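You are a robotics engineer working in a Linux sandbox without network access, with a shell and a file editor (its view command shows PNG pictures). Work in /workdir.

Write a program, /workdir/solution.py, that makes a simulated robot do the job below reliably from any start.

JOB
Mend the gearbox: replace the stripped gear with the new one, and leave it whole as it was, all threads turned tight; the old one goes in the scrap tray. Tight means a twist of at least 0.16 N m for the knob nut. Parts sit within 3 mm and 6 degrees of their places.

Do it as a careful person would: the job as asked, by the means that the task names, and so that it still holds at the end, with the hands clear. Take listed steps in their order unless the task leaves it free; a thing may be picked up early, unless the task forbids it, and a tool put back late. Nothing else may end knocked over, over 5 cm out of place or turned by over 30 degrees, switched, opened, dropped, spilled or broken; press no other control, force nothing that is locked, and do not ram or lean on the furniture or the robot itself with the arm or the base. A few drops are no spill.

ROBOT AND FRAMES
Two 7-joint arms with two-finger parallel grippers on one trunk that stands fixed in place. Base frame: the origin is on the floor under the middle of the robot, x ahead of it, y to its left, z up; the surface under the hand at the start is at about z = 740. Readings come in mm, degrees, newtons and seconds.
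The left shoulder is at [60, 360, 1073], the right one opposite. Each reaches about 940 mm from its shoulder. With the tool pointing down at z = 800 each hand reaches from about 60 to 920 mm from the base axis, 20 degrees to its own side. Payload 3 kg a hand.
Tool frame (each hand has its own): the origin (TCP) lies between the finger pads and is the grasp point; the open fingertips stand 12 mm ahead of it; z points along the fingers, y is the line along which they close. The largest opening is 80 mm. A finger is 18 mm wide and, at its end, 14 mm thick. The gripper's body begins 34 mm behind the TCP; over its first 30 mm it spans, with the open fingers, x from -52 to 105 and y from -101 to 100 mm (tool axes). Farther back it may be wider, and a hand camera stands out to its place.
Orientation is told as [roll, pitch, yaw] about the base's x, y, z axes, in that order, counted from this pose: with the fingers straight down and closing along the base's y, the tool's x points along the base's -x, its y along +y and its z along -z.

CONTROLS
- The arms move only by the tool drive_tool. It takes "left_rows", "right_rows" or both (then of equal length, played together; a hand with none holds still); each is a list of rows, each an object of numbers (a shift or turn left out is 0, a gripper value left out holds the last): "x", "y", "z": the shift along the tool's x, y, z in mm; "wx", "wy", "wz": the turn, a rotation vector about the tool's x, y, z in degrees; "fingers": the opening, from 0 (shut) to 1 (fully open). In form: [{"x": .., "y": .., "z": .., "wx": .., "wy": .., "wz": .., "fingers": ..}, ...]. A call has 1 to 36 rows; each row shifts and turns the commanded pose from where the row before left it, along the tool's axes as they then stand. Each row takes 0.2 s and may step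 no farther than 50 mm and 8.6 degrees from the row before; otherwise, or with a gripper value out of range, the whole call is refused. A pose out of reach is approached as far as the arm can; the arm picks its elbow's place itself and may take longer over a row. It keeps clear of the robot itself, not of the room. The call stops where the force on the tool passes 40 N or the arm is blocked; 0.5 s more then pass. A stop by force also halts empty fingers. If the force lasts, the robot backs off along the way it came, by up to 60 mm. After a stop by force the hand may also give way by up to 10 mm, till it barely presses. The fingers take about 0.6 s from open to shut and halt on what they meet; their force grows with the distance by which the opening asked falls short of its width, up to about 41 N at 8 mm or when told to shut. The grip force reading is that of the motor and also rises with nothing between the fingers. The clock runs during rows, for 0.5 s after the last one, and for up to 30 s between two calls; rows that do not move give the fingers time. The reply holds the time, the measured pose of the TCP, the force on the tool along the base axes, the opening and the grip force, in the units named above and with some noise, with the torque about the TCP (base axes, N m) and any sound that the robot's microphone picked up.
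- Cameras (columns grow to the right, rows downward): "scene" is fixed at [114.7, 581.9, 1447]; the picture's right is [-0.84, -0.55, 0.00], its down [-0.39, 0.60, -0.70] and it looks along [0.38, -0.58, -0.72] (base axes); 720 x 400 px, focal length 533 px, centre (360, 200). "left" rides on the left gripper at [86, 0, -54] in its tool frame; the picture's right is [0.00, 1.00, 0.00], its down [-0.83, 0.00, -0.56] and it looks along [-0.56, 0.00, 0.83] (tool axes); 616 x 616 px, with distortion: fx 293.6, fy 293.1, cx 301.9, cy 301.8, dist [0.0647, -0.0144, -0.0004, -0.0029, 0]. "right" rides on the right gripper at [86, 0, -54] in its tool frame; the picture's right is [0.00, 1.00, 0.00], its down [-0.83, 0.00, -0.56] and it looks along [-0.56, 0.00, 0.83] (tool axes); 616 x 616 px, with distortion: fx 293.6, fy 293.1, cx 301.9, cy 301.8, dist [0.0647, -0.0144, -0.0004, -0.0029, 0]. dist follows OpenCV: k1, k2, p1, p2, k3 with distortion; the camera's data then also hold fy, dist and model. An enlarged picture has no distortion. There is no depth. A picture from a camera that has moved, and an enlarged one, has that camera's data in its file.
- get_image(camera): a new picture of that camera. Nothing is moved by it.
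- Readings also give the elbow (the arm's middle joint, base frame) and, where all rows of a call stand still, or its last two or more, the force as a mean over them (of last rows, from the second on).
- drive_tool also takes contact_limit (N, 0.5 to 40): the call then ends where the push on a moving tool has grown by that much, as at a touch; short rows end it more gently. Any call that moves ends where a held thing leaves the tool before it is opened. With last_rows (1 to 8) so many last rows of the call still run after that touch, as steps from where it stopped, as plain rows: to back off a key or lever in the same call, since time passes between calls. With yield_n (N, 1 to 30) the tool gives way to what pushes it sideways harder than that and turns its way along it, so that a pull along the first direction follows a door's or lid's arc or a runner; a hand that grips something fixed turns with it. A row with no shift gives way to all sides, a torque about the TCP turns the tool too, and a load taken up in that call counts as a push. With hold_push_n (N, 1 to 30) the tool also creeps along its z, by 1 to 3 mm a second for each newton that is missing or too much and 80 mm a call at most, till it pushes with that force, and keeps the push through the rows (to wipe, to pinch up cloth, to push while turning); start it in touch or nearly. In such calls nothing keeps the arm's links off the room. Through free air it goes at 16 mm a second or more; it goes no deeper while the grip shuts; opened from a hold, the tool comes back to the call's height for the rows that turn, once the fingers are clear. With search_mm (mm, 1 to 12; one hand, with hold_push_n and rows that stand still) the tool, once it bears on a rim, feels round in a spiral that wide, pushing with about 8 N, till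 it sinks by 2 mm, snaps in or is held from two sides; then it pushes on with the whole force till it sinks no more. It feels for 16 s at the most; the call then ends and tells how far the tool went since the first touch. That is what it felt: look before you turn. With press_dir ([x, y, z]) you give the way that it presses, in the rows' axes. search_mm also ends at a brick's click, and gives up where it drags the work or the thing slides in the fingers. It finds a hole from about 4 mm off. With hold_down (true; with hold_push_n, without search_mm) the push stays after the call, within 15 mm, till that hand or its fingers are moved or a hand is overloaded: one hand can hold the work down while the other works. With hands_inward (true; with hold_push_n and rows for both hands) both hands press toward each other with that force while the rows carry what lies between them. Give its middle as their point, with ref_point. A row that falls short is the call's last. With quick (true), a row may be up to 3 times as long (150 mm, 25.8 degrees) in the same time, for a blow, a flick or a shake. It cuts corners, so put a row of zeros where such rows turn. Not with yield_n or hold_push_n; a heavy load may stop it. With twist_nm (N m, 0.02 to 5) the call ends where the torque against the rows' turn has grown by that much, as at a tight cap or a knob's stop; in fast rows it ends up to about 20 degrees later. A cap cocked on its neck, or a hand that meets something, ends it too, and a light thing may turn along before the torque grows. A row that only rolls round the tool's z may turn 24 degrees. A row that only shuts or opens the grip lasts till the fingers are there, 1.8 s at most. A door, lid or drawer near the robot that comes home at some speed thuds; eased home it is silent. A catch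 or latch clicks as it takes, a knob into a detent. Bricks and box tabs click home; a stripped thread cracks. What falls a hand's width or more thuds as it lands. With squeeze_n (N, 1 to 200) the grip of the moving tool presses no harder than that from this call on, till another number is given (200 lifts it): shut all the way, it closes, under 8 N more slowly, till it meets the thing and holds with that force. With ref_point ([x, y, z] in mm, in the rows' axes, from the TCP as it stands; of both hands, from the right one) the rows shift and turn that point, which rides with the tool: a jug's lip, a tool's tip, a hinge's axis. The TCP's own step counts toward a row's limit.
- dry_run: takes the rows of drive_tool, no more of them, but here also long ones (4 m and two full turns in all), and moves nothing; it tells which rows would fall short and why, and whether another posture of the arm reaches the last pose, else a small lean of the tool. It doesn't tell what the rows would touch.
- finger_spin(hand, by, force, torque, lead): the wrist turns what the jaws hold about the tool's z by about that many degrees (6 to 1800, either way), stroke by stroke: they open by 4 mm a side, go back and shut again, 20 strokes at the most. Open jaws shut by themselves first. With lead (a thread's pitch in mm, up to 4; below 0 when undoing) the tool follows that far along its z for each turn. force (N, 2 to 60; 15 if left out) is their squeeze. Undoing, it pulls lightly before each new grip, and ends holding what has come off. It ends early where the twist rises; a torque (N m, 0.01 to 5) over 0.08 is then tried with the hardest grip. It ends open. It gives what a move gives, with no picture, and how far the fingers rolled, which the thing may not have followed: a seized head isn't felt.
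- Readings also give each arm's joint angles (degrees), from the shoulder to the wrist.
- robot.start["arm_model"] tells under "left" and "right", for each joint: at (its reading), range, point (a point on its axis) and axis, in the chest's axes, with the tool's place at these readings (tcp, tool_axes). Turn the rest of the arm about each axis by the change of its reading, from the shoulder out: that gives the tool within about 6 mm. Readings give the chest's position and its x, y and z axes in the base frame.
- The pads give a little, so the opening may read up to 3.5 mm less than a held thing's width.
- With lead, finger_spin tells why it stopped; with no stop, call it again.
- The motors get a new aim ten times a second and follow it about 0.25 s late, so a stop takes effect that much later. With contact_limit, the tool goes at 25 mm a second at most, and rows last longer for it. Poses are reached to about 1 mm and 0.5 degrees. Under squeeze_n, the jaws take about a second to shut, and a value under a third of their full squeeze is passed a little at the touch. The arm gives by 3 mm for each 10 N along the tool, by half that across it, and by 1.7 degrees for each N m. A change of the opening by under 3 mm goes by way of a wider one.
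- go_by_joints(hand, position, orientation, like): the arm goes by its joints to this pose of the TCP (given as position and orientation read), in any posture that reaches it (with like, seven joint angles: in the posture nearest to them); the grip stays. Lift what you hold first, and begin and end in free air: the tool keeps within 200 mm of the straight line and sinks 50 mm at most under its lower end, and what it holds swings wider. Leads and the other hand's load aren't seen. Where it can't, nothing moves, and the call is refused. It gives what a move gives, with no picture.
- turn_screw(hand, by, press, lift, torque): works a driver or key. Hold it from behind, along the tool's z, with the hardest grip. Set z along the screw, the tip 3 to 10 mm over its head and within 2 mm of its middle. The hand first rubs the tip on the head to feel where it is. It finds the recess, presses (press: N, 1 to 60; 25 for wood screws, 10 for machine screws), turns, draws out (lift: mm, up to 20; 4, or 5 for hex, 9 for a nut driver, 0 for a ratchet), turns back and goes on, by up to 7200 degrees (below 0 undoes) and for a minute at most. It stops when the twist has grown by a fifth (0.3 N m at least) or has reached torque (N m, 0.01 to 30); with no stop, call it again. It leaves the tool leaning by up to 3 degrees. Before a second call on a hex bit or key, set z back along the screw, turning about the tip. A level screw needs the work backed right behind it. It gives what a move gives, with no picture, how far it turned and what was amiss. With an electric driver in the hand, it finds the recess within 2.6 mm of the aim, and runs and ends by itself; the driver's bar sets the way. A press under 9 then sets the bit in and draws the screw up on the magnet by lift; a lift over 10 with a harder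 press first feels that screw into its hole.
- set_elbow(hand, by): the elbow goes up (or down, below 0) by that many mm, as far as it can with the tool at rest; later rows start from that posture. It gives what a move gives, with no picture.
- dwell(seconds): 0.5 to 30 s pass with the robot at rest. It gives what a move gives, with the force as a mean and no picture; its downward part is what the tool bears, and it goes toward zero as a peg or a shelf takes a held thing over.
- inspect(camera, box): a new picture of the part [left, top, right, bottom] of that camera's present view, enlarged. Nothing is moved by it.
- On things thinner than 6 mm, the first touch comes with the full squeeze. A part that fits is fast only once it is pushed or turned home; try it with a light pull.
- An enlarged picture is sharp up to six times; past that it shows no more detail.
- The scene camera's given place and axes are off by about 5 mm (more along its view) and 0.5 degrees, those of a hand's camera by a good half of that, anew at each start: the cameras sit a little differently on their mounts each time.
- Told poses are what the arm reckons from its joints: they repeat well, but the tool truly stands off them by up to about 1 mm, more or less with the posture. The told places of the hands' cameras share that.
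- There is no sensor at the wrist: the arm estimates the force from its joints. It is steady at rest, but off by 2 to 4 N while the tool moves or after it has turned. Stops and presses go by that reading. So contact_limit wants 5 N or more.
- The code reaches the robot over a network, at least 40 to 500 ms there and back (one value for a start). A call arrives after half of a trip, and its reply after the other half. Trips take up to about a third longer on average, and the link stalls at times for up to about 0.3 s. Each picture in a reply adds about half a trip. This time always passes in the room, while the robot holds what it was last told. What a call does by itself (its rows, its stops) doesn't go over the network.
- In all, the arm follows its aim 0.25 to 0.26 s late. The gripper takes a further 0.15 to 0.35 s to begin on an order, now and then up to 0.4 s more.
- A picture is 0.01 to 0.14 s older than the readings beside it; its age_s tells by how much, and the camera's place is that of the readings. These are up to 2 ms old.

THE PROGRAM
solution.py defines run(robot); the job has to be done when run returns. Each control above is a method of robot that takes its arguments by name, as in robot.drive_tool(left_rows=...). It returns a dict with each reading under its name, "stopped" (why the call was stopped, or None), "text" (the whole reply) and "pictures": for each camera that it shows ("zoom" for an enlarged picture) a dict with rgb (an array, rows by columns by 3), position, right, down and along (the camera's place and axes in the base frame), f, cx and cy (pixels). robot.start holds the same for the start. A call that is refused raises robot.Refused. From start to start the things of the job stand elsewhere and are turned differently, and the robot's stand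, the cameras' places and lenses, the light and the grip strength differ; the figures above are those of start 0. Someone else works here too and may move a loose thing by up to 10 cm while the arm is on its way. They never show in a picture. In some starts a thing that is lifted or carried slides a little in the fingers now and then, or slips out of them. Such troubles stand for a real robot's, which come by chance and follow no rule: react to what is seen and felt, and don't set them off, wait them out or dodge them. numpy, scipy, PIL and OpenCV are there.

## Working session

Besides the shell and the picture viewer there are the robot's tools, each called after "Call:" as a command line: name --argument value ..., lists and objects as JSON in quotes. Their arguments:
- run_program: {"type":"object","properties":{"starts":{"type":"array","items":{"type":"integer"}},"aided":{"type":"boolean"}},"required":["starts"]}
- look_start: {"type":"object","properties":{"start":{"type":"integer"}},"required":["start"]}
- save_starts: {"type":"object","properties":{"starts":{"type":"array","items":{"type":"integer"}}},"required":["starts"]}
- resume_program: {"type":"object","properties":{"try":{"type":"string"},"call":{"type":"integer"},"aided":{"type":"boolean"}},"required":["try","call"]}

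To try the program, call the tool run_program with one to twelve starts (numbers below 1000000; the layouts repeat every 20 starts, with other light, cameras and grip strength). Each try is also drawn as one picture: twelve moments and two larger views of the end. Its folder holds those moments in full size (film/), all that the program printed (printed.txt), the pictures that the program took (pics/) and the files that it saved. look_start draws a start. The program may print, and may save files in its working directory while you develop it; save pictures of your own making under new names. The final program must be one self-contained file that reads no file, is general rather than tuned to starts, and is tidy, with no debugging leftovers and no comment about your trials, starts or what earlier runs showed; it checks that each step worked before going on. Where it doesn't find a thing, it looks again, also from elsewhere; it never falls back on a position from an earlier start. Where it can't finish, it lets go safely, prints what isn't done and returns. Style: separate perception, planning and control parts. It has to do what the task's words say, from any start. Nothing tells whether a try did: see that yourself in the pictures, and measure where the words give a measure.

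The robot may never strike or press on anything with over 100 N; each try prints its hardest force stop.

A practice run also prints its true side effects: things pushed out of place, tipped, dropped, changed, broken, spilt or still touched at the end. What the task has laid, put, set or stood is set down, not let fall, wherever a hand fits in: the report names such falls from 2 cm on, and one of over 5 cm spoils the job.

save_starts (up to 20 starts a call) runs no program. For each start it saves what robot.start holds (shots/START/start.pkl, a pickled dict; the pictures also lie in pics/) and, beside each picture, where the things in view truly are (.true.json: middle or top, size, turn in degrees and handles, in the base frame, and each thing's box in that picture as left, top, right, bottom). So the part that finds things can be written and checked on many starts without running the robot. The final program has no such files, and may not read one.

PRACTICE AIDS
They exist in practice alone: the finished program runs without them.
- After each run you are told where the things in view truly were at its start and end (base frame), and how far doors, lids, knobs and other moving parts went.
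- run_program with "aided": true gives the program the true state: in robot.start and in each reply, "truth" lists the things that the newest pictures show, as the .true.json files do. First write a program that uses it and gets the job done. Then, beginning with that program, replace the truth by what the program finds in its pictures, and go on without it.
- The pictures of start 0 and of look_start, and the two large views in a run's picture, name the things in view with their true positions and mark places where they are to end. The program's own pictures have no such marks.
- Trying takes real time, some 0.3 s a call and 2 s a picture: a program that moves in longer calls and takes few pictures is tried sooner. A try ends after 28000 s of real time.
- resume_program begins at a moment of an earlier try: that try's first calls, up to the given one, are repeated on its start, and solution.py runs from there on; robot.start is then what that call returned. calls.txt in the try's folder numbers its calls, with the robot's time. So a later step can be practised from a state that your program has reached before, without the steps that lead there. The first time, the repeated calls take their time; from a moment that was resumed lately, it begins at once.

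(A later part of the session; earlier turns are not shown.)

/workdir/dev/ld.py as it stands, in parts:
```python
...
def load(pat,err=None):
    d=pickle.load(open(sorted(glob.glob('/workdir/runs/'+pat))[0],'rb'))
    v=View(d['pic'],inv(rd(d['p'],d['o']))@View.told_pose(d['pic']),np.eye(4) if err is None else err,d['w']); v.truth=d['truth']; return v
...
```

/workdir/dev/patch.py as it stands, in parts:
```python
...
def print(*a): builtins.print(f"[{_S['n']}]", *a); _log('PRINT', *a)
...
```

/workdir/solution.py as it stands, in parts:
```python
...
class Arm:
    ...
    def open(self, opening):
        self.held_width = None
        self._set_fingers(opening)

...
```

Call:
run_program --starts '[1000,2001,3002,4003,5004,6005,7006,8007,9008,10009]'

```text
start 1000: the program ran to its end; ended at 759 s after 491 calls; force stops 0; side effects: none; picture: runs/042_start1000/film.png
truly, at the start (base frame, mm): blue gear middle [463.0, 124.0, 789.0], turned -90.0 degrees; new gear middle [401.0, 326.0, 759.0], turned -96.0 degrees; orange gear middle [463.0, 64.0, 812.0], turned -90.0 degrees; gearbox cover middle [463.0, 100.0, 813.0], turned -90.0 degrees; knob nut middle [463.0, 180.0, 824.0], turned -90.0 degrees; knob nut middle [463.0, 20.0, 824.0], turned -90.0 degrees; stripped gear middle [463.0, 95.0, 799.0], turned -90.0 degrees; scrap tray top [478.0, -135.0, 754.0], turned -90.0 degrees; scrap tray middle [478.0, -135.0, 763.0], turned -90.0 degrees; gearbox leaflet middle [699.0, 63.0, 873.0], turned -89.0 degrees; gearbox base middle [463.0, 100.0, 786.0], turned -90.0 degrees; gearbox repair board middle [428.0, 100.0, 751.0], turned -90.0 degrees; cup leaflet middle [932.0, 410.0, 873.0], turned -90.0 degrees
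truly, at the end (base frame, mm): blue gear middle [463.0, 125.0, 789.0], turned -90.0 degrees; new gear middle [463.0, 96.0, 799.0], turned -91.0 degrees; orange gear middle [463.0, 65.0, 812.0], turned -153.0 degrees; gearbox cover middle [463.0, 101.0, 813.0], turned -90.0 degrees; knob nut middle [463.0, 181.0, 824.0], turned -62.0 degrees; knob nut middle [463.0, 21.0, 824.0], turned -68.0 degrees; stripped gear middle [479.0, -135.0, 763.0], turned -101.0 degrees; scrap tray top [478.0, -135.0, 754.0], turned -90.0 degrees; gearbox base middle [463.0, 101.0, 786.0], turned -90.0 degrees; gearbox repair board middle [428.0, 100.0, 751.0], turned -90.0 degrees; gearbox leaflet middle [699.0, 63.0, 873.0], turned -89.0 degrees; scrap tray middle [478.0, -135.0, 763.0], turned -90.0 degrees; black patch lead middle [549.0, -643.0, 743.0]; black patch plug middle [649.0, -598.0, 746.0], turned -90.0 degrees
A knob nut is tight: it bears at least 0.54 N m.
A knob nut is tight: it bears at least 0.38 N m.
The gearbox is mended, and the stripped gear lies in the scrap tray.

start 2001: the program ran to its end; ended at 715 s after 500 calls; force stops 0; side effects: none; picture: runs/042_start2001/film.png
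truly, at the start (base frame, mm): blue gear middle [513.0, 124.0, 789.0], turned -90.0 degrees; new gear middle [485.0, 324.0, 759.0], turned -132.0 degrees; orange gear middle [513.0, 64.0, 812.0], turned -90.0 degrees; gearbox cover middle [513.0, 100.0, 813.0], turned -90.0 degrees; knob nut middle [513.0, 180.0, 824.0], turned -90.0 degrees; knob nut middle [513.0, 20.0, 824.0], turned -90.0 degrees; stripped gear middle [513.0, 95.0, 799.0], turned -90.0 degrees; scrap tray top [513.0, -71.0, 754.0], turned -8.0 degrees; scrap tray middle [513.0, -71.0, 763.0], turned -8.0 degrees; gearbox base middle [513.0, 100.0, 786.0], turned -90.0 degrees; gearbox repair board middle [478.0, 100.0, 751.0], turned -90.0 degrees; gearbox leaflet middle [764.0, 85.0, 873.0], turned -92.0 degrees
truly, at the end (base frame, mm): blue gear middle [513.0, 123.0, 789.0], turned -90.0 degrees; new gear middle [513.0, 93.0, 799.0], turned -157.0 degrees; orange gear middle [513.0, 62.0, 812.0], turned -92.0 degrees; gearbox cover middle [512.0, 98.0, 813.0], turned -90.0 degrees; knob nut middle [513.0, 179.0, 824.0], turned -20.0 degrees; knob nut middle [513.0, 19.0, 824.0], turned -45.0 degrees; stripped gear middle [513.0, -71.0, 763.0], turned -117.0 degrees; scrap tray top [513.0, -72.0, 754.0], turned -8.0 degrees; gearbox base middle [513.0, 99.0, 786.0], turned -90.0 degrees; gearbox repair board middle [478.0, 99.0, 751.0], turned -90.0 degrees; gearbox leaflet middle [764.0, 85.0, 873.0], turned -92.0 degrees; scrap tray middle [513.0, -72.0, 763.0], turned -8.0 degrees; black patch lead middle [599.0, -643.0, 743.0]
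A knob nut is tight: it bears at least 0.36 N m.
A knob nut is tight: it bears at least 0.50 N m.
The gearbox is mended, and the stripped gear lies in the scrap tray.

start 3002: the program ran to its end; ended at 811 s after 467 calls; force stops 0; side effects: none; picture: runs/042_start3002/film.png
truly, at the start (base frame, mm): blue gear middle [463.0, 124.0, 789.0], turned -90.0 degrees; new gear middle [466.0, 307.0, 759.0], turned 30.0 degrees; orange gear middle [463.0, 64.0, 812.0], turned -90.0 degrees; gearbox cover middle [463.0, 100.0, 813.0], turned -90.0 degrees; knob nut middle [463.0, 180.0, 824.0], turned -90.0 degrees; knob nut middle [463.0, 20.0, 824.0], turned -90.0 degrees; stripped gear middle [463.0, 95.0, 799.0], turned -90.0 degrees; scrap tray top [478.0, -135.0, 754.0], turned -90.0 degrees; scrap tray middle [478.0, -135.0, 763.0], turned -90.0 degrees; gearbox base middle [463.0, 100.0, 786.0], turned -90.0 degrees; gearbox repair board middle [428.0, 100.0, 751.0], turned -90.0 degrees; gearbox leaflet middle [704.0, 105.0, 873.0], turned -93.0 degrees; controller leaflet middle [932.0, -205.0, 873.0], turned -90.0 degrees
truly, at the end (base frame, mm): blue gear middle [463.0, 123.0, 789.0], turned -91.0 degrees; new gear middle [463.0, 94.0, 799.0], turned 40.0 degrees; orange gear middle [463.0, 63.0, 812.0], turned -90.0 degrees; gearbox cover middle [463.0, 98.0, 813.0], turned -90.0 degrees; knob nut middle [464.0, 179.0, 824.0], turned -62.0 degrees; knob nut middle [463.0, 19.0, 824.0], turned -56.0 degrees; stripped gear middle [478.0, -136.0, 763.0], turned -101.0 degrees; scrap tray top [478.0, -136.0, 754.0], turned -90.0 degrees; gearbox base middle [463.0, 99.0, 786.0], turned -90.0 degrees; gearbox repair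 board middle [428.0, 99.0, 751.0], turned -90.0 degrees; gearbox leaflet middle [704.0, 105.0, 873.0], turned -93.0 degrees; scrap tray middle [478.0, -136.0, 763.0], turned -90.0 degrees; black patch lead middle [548.0, -643.0, 743.0]; black patch plug middle [649.0, -598.0, 746.0], turned -90.0 degrees
A knob nut is tight: it bears at least 0.50 N m.
A knob nut is tight: it bears at least 0.32 N m.
The gearbox is mended, and the stripped gear lies in the scrap tray.

start 4003: the program ran to its end; ended at 857 s after 481 calls; force stops 0; side effects: none; picture: runs/042_start4003/film.png
truly, at the start (base frame, mm): blue gear middle [463.0, 124.0, 789.0], turned -90.0 degrees; new gear middle [378.0, 214.0, 759.0], turned 122.0 degrees; orange gear middle [463.0, 64.0, 812.0], turned -90.0 degrees; gearbox cover middle [463.0, 100.0, 813.0], turned -90.0 degrees; knob nut middle [463.0, 180.0, 824.0], turned -90.0 degrees; knob nut middle [463.0, 20.0, 824.0], turned -90.0 degrees; stripped gear middle [463.0, 95.0, 799.0], turned -90.0 degrees; scrap tray top [478.0, -135.0, 754.0], turned -90.0 degrees; scrap tray middle [478.0, -135.0, 763.0], turned -90.0 degrees; gearbox leaflet middle [705.0, 72.0, 873.0], turned -87.0 degrees; gearbox base middle [463.0, 100.0, 786.0], turned -90.0 degrees; cup leaflet middle [932.0, 410.0, 873.0], turned -90.0 degrees; gearbox repair board middle [428.0, 100.0, 751.0], turned -90.0 degrees; controller leaflet middle [932.0, -205.0, 873.0], turned -90.0 degrees
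truly, at the end (base frame, mm): blue gear middle [463.0, 123.0, 789.0], turned -90.0 degrees; orange gear middle [463.0, 63.0, 812.0], turned -91.0 degrees; gearbox cover middle [463.0, 98.0, 813.0], turned -90.0 degrees; knob nut middle [463.0, 179.0, 824.0], turned -62.0 degrees; knob nut middle [462.0, 19.0, 824.0], turned -123.0 degrees; stripped gear middle [479.0, -136.0, 763.0], turned -101.0 degrees; scrap tray top [478.0, -136.0, 754.0], turned -90.0 degrees; gearbox base middle [463.0, 99.0, 786.0], turned -90.0 degrees; gearbox repair board middle [428.0, 99.0, 751.0], turned -90.0 degrees; gearbox leaflet middle [705.0, 72.0, 873.0], turned -87.0 degrees; scrap tray middle [478.0, -136.0, 763.0], turned -90.0 degrees; black patch lead middle [548.0, -643.0, 743.0]; black patch plug middle [649.0, -598.0, 746.0], turned -90.0 degrees
A knob nut is tight: it bears at least 0.58 N m.
A knob nut is tight: it bears at least 0.44 N m.
The gearbox is mended, and the stripped gear lies in the scrap tray.

start 5004: the program ran to its end; ended at 691 s after 507 calls; force stops 0; side effects: none; picture: runs/042_start5004/film.png
truly, at the start (base frame, mm): blue gear middle [463.0, 174.0, 789.0], turned -90.0 degrees; new gear middle [469.0, 359.0, 759.0], turned 168.0 degrees; orange gear middle [463.0, 114.0, 812.0], turned -90.0 degrees; gearbox cover middle [463.0, 150.0, 813.0], turned -90.0 degrees; knob nut middle [463.0, 230.0, 824.0], turned -90.0 degrees; knob nut middle [463.0, 70.0, 824.0], turned -90.0 degrees; stripped gear middle [463.0, 145.0, 799.0], turned -90.0 degrees; scrap tray top [478.0, -85.0, 754.0], turned -90.0 degrees; scrap tray middle [478.0, -85.0, 763.0], turned -90.0 degrees; gearbox base middle [463.0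, 150.0, 786.0], turned -90.0 degrees; gearbox leaflet middle [705.0, 75.0, 873.0], turned -94.0 degrees; gearbox repair board middle [428.0, 150.0, 751.0], turned -90.0 degrees
truly, at the end (base frame, mm): blue gear middle [463.0, 173.0, 789.0], turned -90.0 degrees; new gear middle [463.0, 144.0, 799.0], turned 161.0 degrees; orange gear middle [463.0, 114.0, 812.0], turned -91.0 degrees; gearbox cover middle [462.0, 149.0, 813.0], turned -90.0 degrees; knob nut middle [463.0, 230.0, 824.0], turned -9.0 degrees; knob nut middle [462.0, 70.0, 824.0], turned -26.0 degrees; stripped gear middle [478.0, -87.0, 763.0], turned -101.0 degrees; scrap tray top [478.0, -85.0, 754.0], turned -90.0 degrees; gearbox base middle [463.0, 150.0, 786.0], turned -90.0 degrees; gearbox repair board middle [428.0, 150.0, 751.0], turned -90.0 degrees; gearbox leaflet middle [705.0, 75.0, 873.0], turned -94.0 degrees; scrap tray middle [478.0, -85.0, 763.0], turned -90.0 degrees; black patch lead middle [548.0, -593.0, 743.0]; black patch plug middle [649.0, -548.0, 746.0], turned -90.0 degrees; black patch plug middle [649.0, -638.0, 746.0], turned -90.0 degrees; red patch lead middle [548.0, -738.0, 743.0]
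Trying again to take off the first knob nut: it slipped out of the fingers.
A knob nut is tight: it bears at least 0.40 N m.
A knob nut is tight: it bears at least 0.48 N m.
The gearbox is mended, and the stripped gear lies in the scrap tray.

start 6005: the program ran to its end; ended at 812 s after 470 calls; force stops 0; side effects: none; picture: runs/042_start6005/film.png
truly, at the start (base frame, mm): blue gear middle [463.0, 124.0, 789.0], turned -90.0 degrees; new gear middle [567.0, 205.0, 759.0], turned -145.0 degrees; orange gear middle [463.0, 64.0, 812.0], turned -90.0 degrees; gearbox cover middle [463.0, 100.0, 813.0], turned -90.0 degrees; knob nut middle [463.0, 180.0, 824.0], turned -90.0 degrees; knob nut middle [463.0, 20.0, 824.0], turned -90.0 degrees; stripped gear middle [463.0, 95.0, 799.0], turned -90.0 degrees; scrap tray top [478.0, -135.0, 754.0], turned -90.0 degrees; scrap tray middle [478.0, -135.0, 763.0], turned -90.0 degrees; gearbox base middle [463.0, 100.0, 786.0], turned -90.0 degrees; gearbox repair board middle [428.0, 100.0, 751.0], turned -90.0 degrees; gearbox leaflet middle [717.0, 127.0, 873.0], turned -92.0 degrees; controller leaflet middle [932.0, -205.0, 873.0], turned -90.0 degrees
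truly, at the end (base frame, mm): blue gear middle [463.0, 122.0, 789.0], turned -90.0 degrees; new gear middle [463.0, 93.0, 799.0], turned 164.0 degrees; orange gear middle [463.0, 62.0, 812.0], turned -89.0 degrees; gearbox cover middle [463.0, 98.0, 813.0], turned -91.0 degrees; knob nut middle [464.0, 179.0, 824.0], turned -117.0 degrees; knob nut middle [463.0, 19.0, 824.0], turned -121.0 degrees; stripped gear middle [478.0, -136.0, 763.0], turned -101.0 degrees; scrap tray top [478.0, -136.0, 754.0], turned -90.0 degrees; gearbox base middle [463.0, 99.0, 786.0], turned -90.0 degrees; gearbox repair board middle [428.0, 99.0, 751.0], turned -90.0 degrees; gearbox leaflet middle [717.0, 127.0, 873.0], turned -92.0 degrees; scrap tray middle [478.0, -136.0, 763.0], turned -90.0 degrees; black patch lead middle [548.0, -643.0, 743.0]; black patch plug middle [649.0, -598.0, 746.0], turned -90.0 degrees
A knob nut is tight: it bears at least 0.51 N m.
A knob nut is tight: it bears at least 0.39 N m.
The gearbox is mended, and the stripped gear lies in the scrap tray.

start 7006: the program ran to its end; ended at 626 s after 442 calls; force stops 0; side effects: none; picture: runs/042_start7006/film.png
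truly, at the start (base frame, mm): blue gear middle [463.0, 124.0, 789.0], turned -90.0 degrees; new gear middle [537.0, -19.0, 759.0], turned 116.0 degrees; orange gear middle [463.0, 64.0, 812.0], turned -90.0 degrees; gearbox cover middle [463.0, 100.0, 813.0], turned -90.0 degrees; knob nut middle [463.0, 180.0, 824.0], turned -90.0 degrees; knob nut middle [463.0, 20.0, 824.0], turned -90.0 degrees; stripped gear middle [463.0, 95.0, 799.0], turned -90.0 degrees; scrap tray top [478.0, -135.0, 754.0], turned -90.0 degrees; scrap tray middle [478.0, -135.0, 763.0], turned -90.0 degrees; gearbox leaflet middle [692.0, 73.0, 873.0], turned -90.0 degrees; gearbox base middle [463.0, 100.0, 786.0], turned -90.0 degrees; gearbox repair board middle [428.0, 100.0, 751.0], turned -90.0 degrees; cup leaflet middle [932.0, 410.0, 873.0], turned -90.0 degrees
truly, at the end (base frame, mm): blue gear middle [463.0, 124.0, 789.0], turned -91.0 degrees; new gear middle [463.0, 95.0, 799.0], turned 14.0 degrees; orange gear middle [463.0, 64.0, 812.0], turned -98.0 degrees; gearbox cover middle [463.0, 101.0, 813.0], turned -90.0 degrees; knob nut middle [464.0, 180.0, 824.0], turned -26.0 degrees; knob nut middle [463.0, 20.0, 824.0], turned -25.0 degrees; stripped gear middle [478.0, -135.0, 763.0], turned -100.0 degrees; scrap tray top [478.0, -135.0, 754.0], turned -90.0 degrees; gearbox base middle [463.0, 100.0, 786.0], turned -90.0 degrees; gearbox repair board middle [428.0, 100.0, 751.0], turned -90.0 degrees; gearbox leaflet middle [692.0, 73.0, 873.0], turned -90.0 degrees; scrap tray middle [478.0, -135.0, 763.0], turned -90.0 degrees; black patch lead middle [549.0, -643.0, 743.0]; black patch plug middle [649.0, -598.0, 746.0], turned -90.0 degrees
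A knob nut is tight: it bears at least 0.40 N m.
A knob nut is tight: it bears at least 0.51 N m.
The gearbox is mended, and the stripped gear lies in the scrap tray.

start 8007: the program ran to its end; ended at 667 s after 476 calls; force stops 0; side effects: none; picture: runs/042_start8007/film.png
truly, at the start (base frame, mm): blue gear middle [463.0, 224.0, 789.0], turned -90.0 degrees; new gear middle [448.0, 329.0, 759.0], turned -81.0 degrees; orange gear middle [463.0, 164.0, 812.0], turned -90.0 degrees; gearbox cover middle [463.0, 200.0, 813.0], turned -90.0 degrees; knob nut middle [463.0, 280.0, 824.0], turned -90.0 degrees; knob nut middle [463.0, 120.0, 824.0], turned -90.0 degrees; stripped gear middle [463.0, 195.0, 799.0], turned -90.0 degrees; scrap tray top [478.0, -35.0, 754.0], turned -90.0 degrees; scrap tray middle [478.0, -35.0, 763.0], turned -90.0 degrees; gearbox base middle [463.0, 200.0, 786.0], turned -90.0 degrees; gearbox leaflet middle [703.0, 114.0, 873.0], turned -91.0 degrees; gearbox repair board middle [428.0, 200.0, 751.0], turned -90.0 degrees
truly, at the end (base frame, mm): blue gear middle [464.0, 223.0, 789.0], turned -89.0 degrees; new gear middle [464.0, 194.0, 799.0], turned -89.0 degrees; orange gear middle [464.0, 163.0, 812.0], turned -90.0 degrees; gearbox cover middle [463.0, 199.0, 813.0], turned -90.0 degrees; knob nut middle [464.0, 279.0, 824.0], turned -26.0 degrees; knob nut middle [463.0, 119.0, 824.0], turned -38.0 degrees; stripped gear middle [478.0, -35.0, 763.0], turned -101.0 degrees; scrap tray top [478.0, -36.0, 754.0], turned -90.0 degrees; gearbox base middle [464.0, 199.0, 786.0], turned -90.0 degrees; gearbox repair board middle [429.0, 199.0, 751.0], turned -90.0 degrees; gearbox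 leaflet middle [703.0, 114.0, 873.0], turned -91.0 degrees; scrap tray middle [478.0, -36.0, 763.0], turned -90.0 degrees; black patch lead middle [548.0, -543.0, 743.0]; black patch plug middle [649.0, -498.0, 746.0], turned -90.0 degrees; red patch lead middle [548.0, -688.0, 743.0]; black patch plug middle [649.0, -588.0, 746.0], turned -90.0 degrees
A knob nut is tight: it bears at least 0.41 N m.
A knob nut is tight: it bears at least 0.66 N m.
The gearbox is mended, and the stripped gear lies in the scrap tray.

start 9008: the program ran to its end; ended at 705 s after 483 calls; force stops 0; side effects: none; picture: runs/042_start9008/film.png
truly, at the start (base frame, mm): blue gear middle [563.0, 74.0, 789.0], turned -90.0 degrees; new gear middle [639.0, 43.0, 759.0], turned -117.0 degrees; orange gear middle [563.0, 14.0, 812.0], turned -90.0 degrees; gearbox cover middle [563.0, 50.0, 813.0], turned -90.0 degrees; knob nut middle [563.0, 130.0, 824.0], turned -90.0 degrees; knob nut middle [563.0, -30.0, 824.0], turned -90.0 degrees; stripped gear middle [563.0, 45.0, 799.0], turned -90.0 degrees; scrap tray top [578.0, -185.0, 754.0], turned -90.0 degrees; scrap tray middle [578.0, -185.0, 763.0], turned -90.0 degrees; gearbox base middle [563.0, 50.0, 786.0], turned -90.0 degrees; gearbox repair board middle [528.0, 50.0, 751.0], turned -90.0 degrees; gearbox leaflet middle [814.0, -46.0, 873.0], turned -88.0 degrees
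truly, at the end (base frame, mm): blue gear middle [563.0, 73.0, 789.0], turned -91.0 degrees; new gear middle [563.0, 44.0, 799.0], turned 163.0 degrees; orange gear middle [563.0, 13.0, 812.0], turned -136.0 degrees; gearbox cover middle [563.0, 49.0, 813.0], turned -90.0 degrees; knob nut middle [563.0, 129.0, 824.0], turned -33.0 degrees; knob nut middle [563.0, -31.0, 824.0], turned -19.0 degrees; stripped gear middle [578.0, -186.0, 763.0], turned -101.0 degrees; scrap tray top [578.0, -185.0, 754.0], turned -90.0 degrees; gearbox base middle [563.0, 49.0, 786.0], turned -90.0 degrees; gearbox repair board middle [528.0, 50.0, 751.0], turned -90.0 degrees; gearbox leaflet middle [814.0, -46.0, 873.0], turned -88.0 degrees; scrap tray middle [578.0, -185.0, 763.0], turned -90.0 degrees
A knob nut is tight: it bears at least 0.50 N m.
A knob nut is tight: it bears at least 0.59 N m.
The gearbox is mended, and the stripped gear lies in the scrap tray.

start 10009: the program ran to its end; ended at 668 s after 453 calls; force stops 0; side effects: none; picture: runs/042_start10009/film.png
truly, at the start (base frame, mm): blue gear middle [463.0, 124.0, 789.0], turned -90.0 degrees; new gear middle [445.0, 229.0, 759.0], turned 95.0 degrees; orange gear middle [463.0, 64.0, 812.0], turned -90.0 degrees; gearbox cover middle [463.0, 100.0, 813.0], turned -90.0 degrees; knob nut middle [463.0, 180.0, 824.0], turned -90.0 degrees; knob nut middle [463.0, 20.0, 824.0], turned -90.0 degrees; stripped gear middle [463.0, 95.0, 799.0], turned -90.0 degrees; scrap tray top [478.0, -135.0, 754.0], turned -90.0 degrees; gearbox leaflet middle [706.0, 175.0, 873.0], turned -91.0 degrees; gearbox base middle [463.0, 100.0, 786.0], turned -90.0 degrees; gearbox repair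 board middle [428.0, 100.0, 751.0], turned -90.0 degrees; scrap tray middle [478.0, -135.0, 763.0], turned -90.0 degrees; controller leaflet middle [932.0, -205.0, 873.0], turned -90.0 degrees; cup leaflet middle [932.0, 410.0, 873.0], turned -90.0 degrees
truly, at the end (base frame, mm): blue gear middle [464.0, 125.0, 789.0], turned -91.0 degrees; new gear middle [464.0, 96.0, 799.0], turned 88.0 degrees; orange gear middle [463.0, 65.0, 812.0], turned -92.0 degrees; gearbox cover middle [464.0, 101.0, 813.0], turned -90.0 degrees; knob nut middle [464.0, 180.0, 824.0], turned -24.0 degrees; knob nut middle [463.0, 20.0, 824.0], turned -25.0 degrees; stripped gear middle [478.0, -135.0, 763.0], turned -101.0 degrees; scrap tray top [478.0, -135.0, 754.0], turned -90.0 degrees; gearbox base middle [463.0, 100.0, 786.0], turned -90.0 degrees; gearbox repair board middle [428.0, 100.0, 751.0], turned -90.0 degrees; gearbox leaflet middle [706.0, 175.0, 873.0], turned -91.0 degrees; scrap tray middle [478.0, -135.0, 763.0], turned -90.0 degrees; black patch lead middle [548.0, -643.0, 743.0]; black patch plug middle [649.0, -598.0, 746.0], turned -90.0 degrees
A knob nut is tight: it bears at least 0.29 N m.
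A knob nut is tight: it bears at least 0.46 N m.
The gearbox is mended, and the stripped gear lies in the scrap tray.
```

View /workdir/runs/042_start4003/film.png

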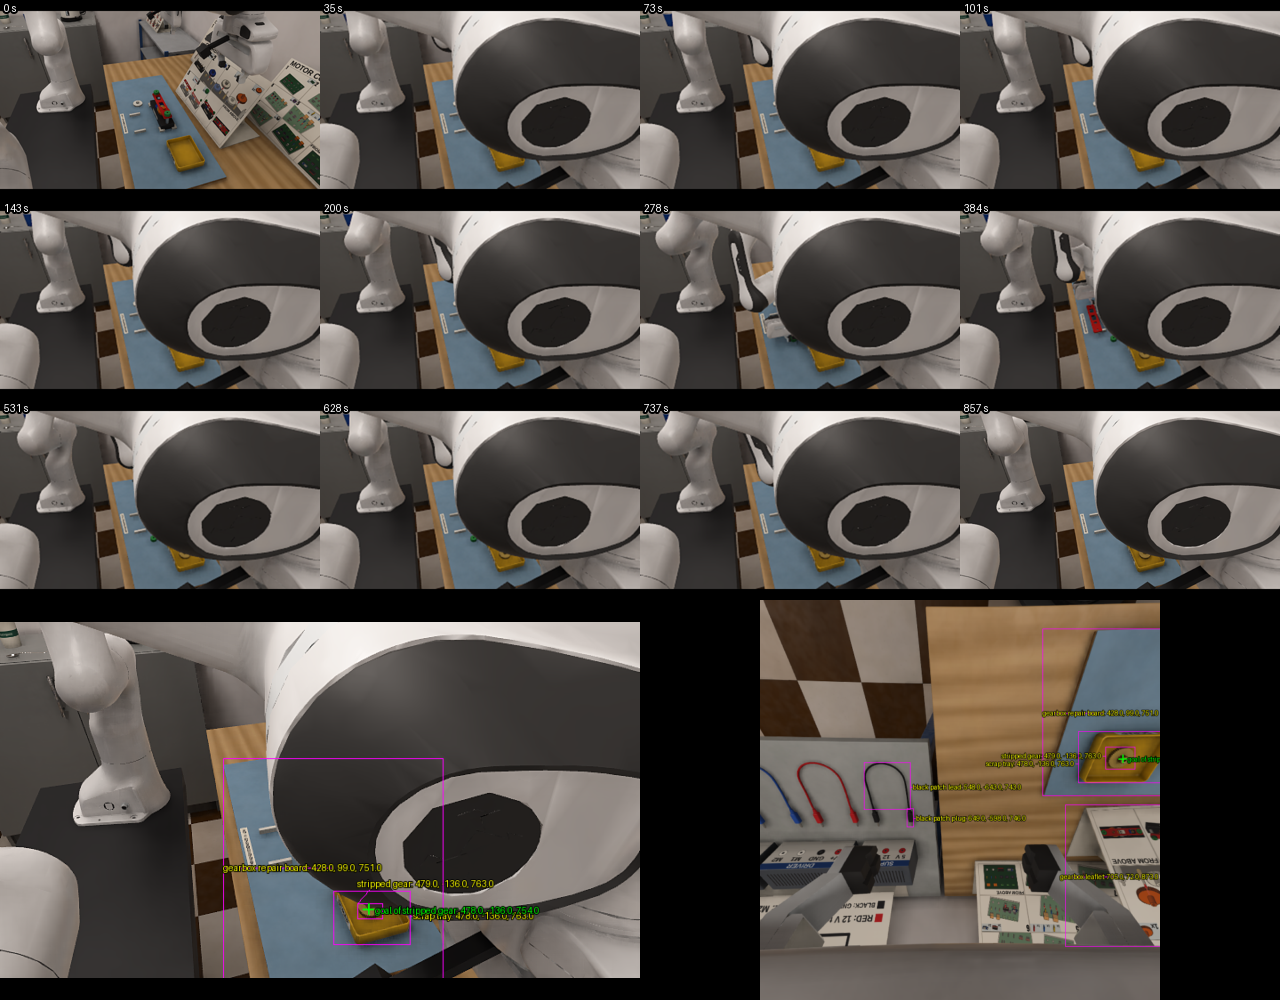

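```bash
cd /workdir && python - <<'E'
import glob,json,cv2,numpy as np
fs=sorted(glob.glob('runs/042_start4003/pics/*_zoom.png'),key=lambda f:int(f.split('/')[-1].split('_')[0]))
print(len(fs))
n=len(fs); pick=fs[int(n*.44):int(n*.70):max(int(n*.26)//17,1)][:17]+fs[-3:]
ims=[]
for f in pick:
    im=cv2.resize(cv2.imread(f),(300,300),interpolation=cv2.INTER_AREA); cv2.putText(im,f.split('/')[-1][:4],(4,20),0,.7,(0,255,255),2); ims.append(im)
while len(ims)%5: ims.append(0*ims[0])
cv2.imwrite('pics/a.png',np.vstack([np.hstack(ims[i:i+5]) for i in range(0,len(ims),5)]))
E
```

```text
173
```

View /workdir/pics/a.png

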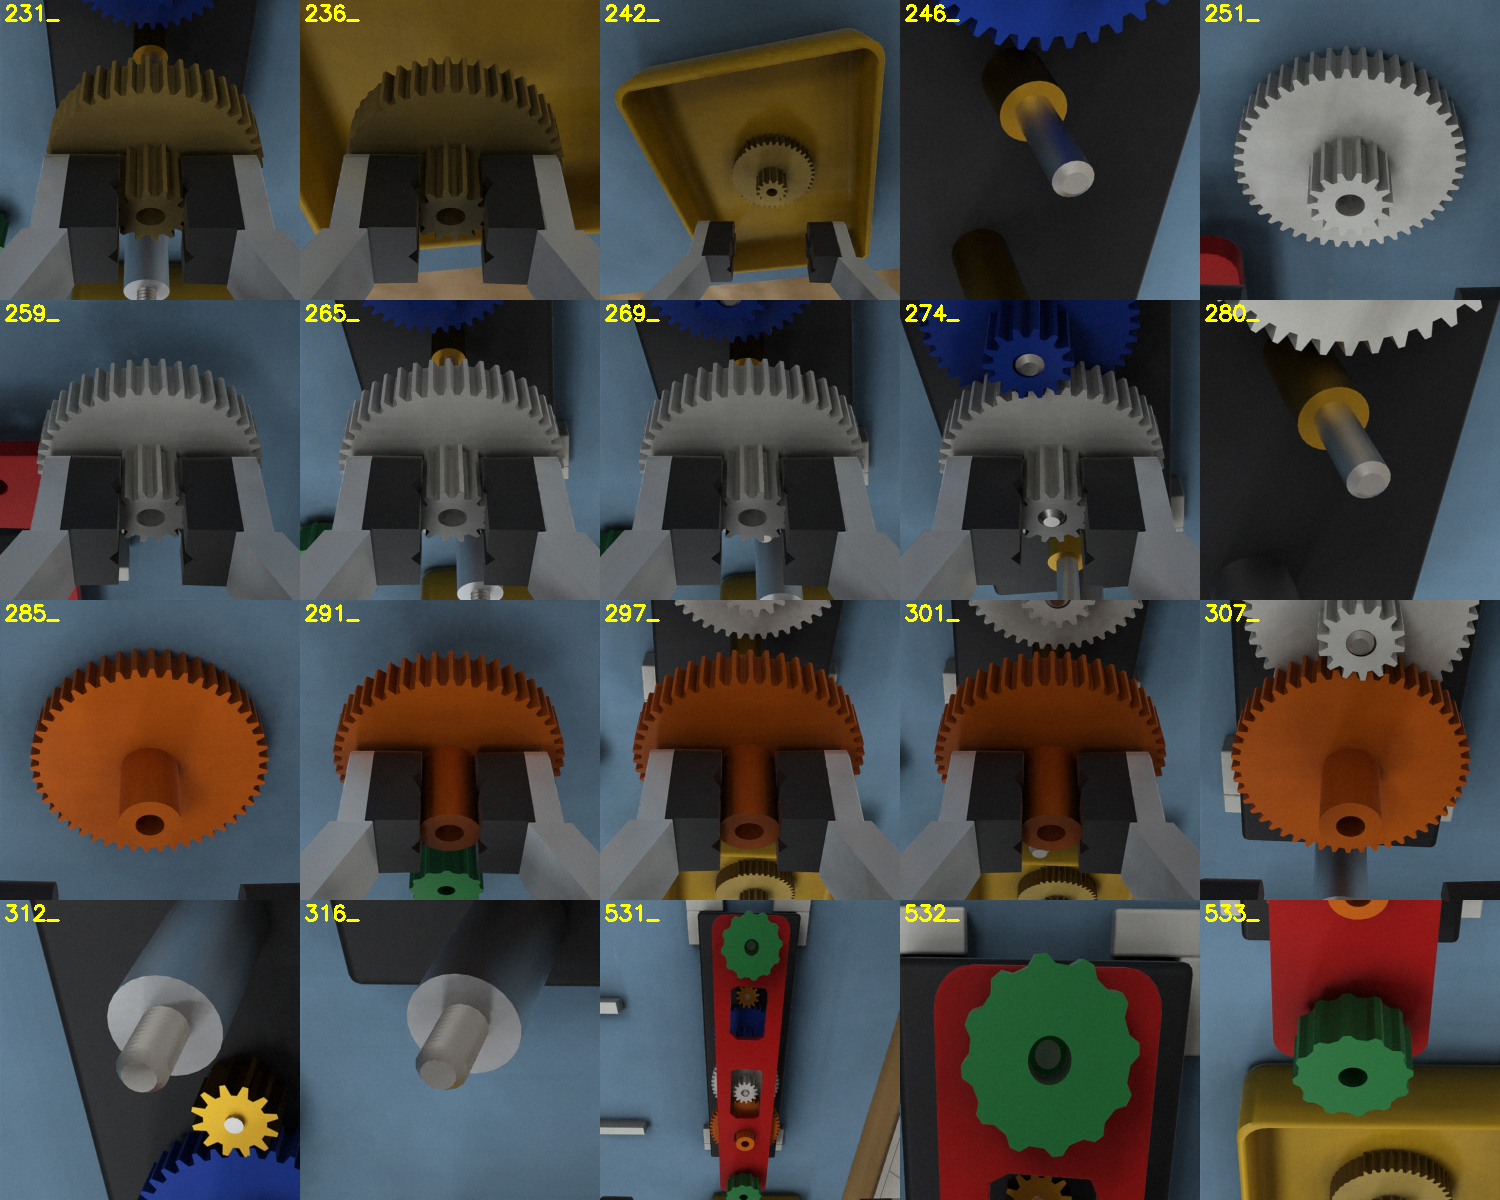

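```bash
cd /workdir && python - <<'E'
import glob,json,numpy as np
seen={}
for f in glob.glob('runs/*/pics/000_scene.json')+glob.glob('shots/*/pics/*scene.json'):
    j=json.load(open(f)); seen[f.split('/')[1].split('start')[-1]]=np.round(j['position']).tolist()
P=np.array(list(seen.values())); print(len(P),P.min(0),P.max(0))
d=[(round(float(np.linalg.norm(np.array(p)-[400,-480,np.clip(p[2],1080,1400)]))),k,p) for k,p in seen.items()]
print(sorted(d)[:8])
E
md5sum solution.py
```

```text
99 [-156. -909. 1096.] [ 357. 1073. 2010.]
[(119, '28', [357.0, -591.0, 1408.0]), (156, '68', [264.0, -555.0, 1412.0]), (176, '4003', [253.0, -576.0, 1348.0]), (207, '7006', [207.0, -554.0, 1370.0]), (221, '40', [194.0, -560.0, 1323.0]), (231, '56', [205.0, -561.0, 1493.0]), (261, '126', [163.0, -589.0, 1240.0]), (290, '26', [113.0, -521.0, 1338.0])]
e3929553aff5d550d16143a2cb73987c  solution.py
```

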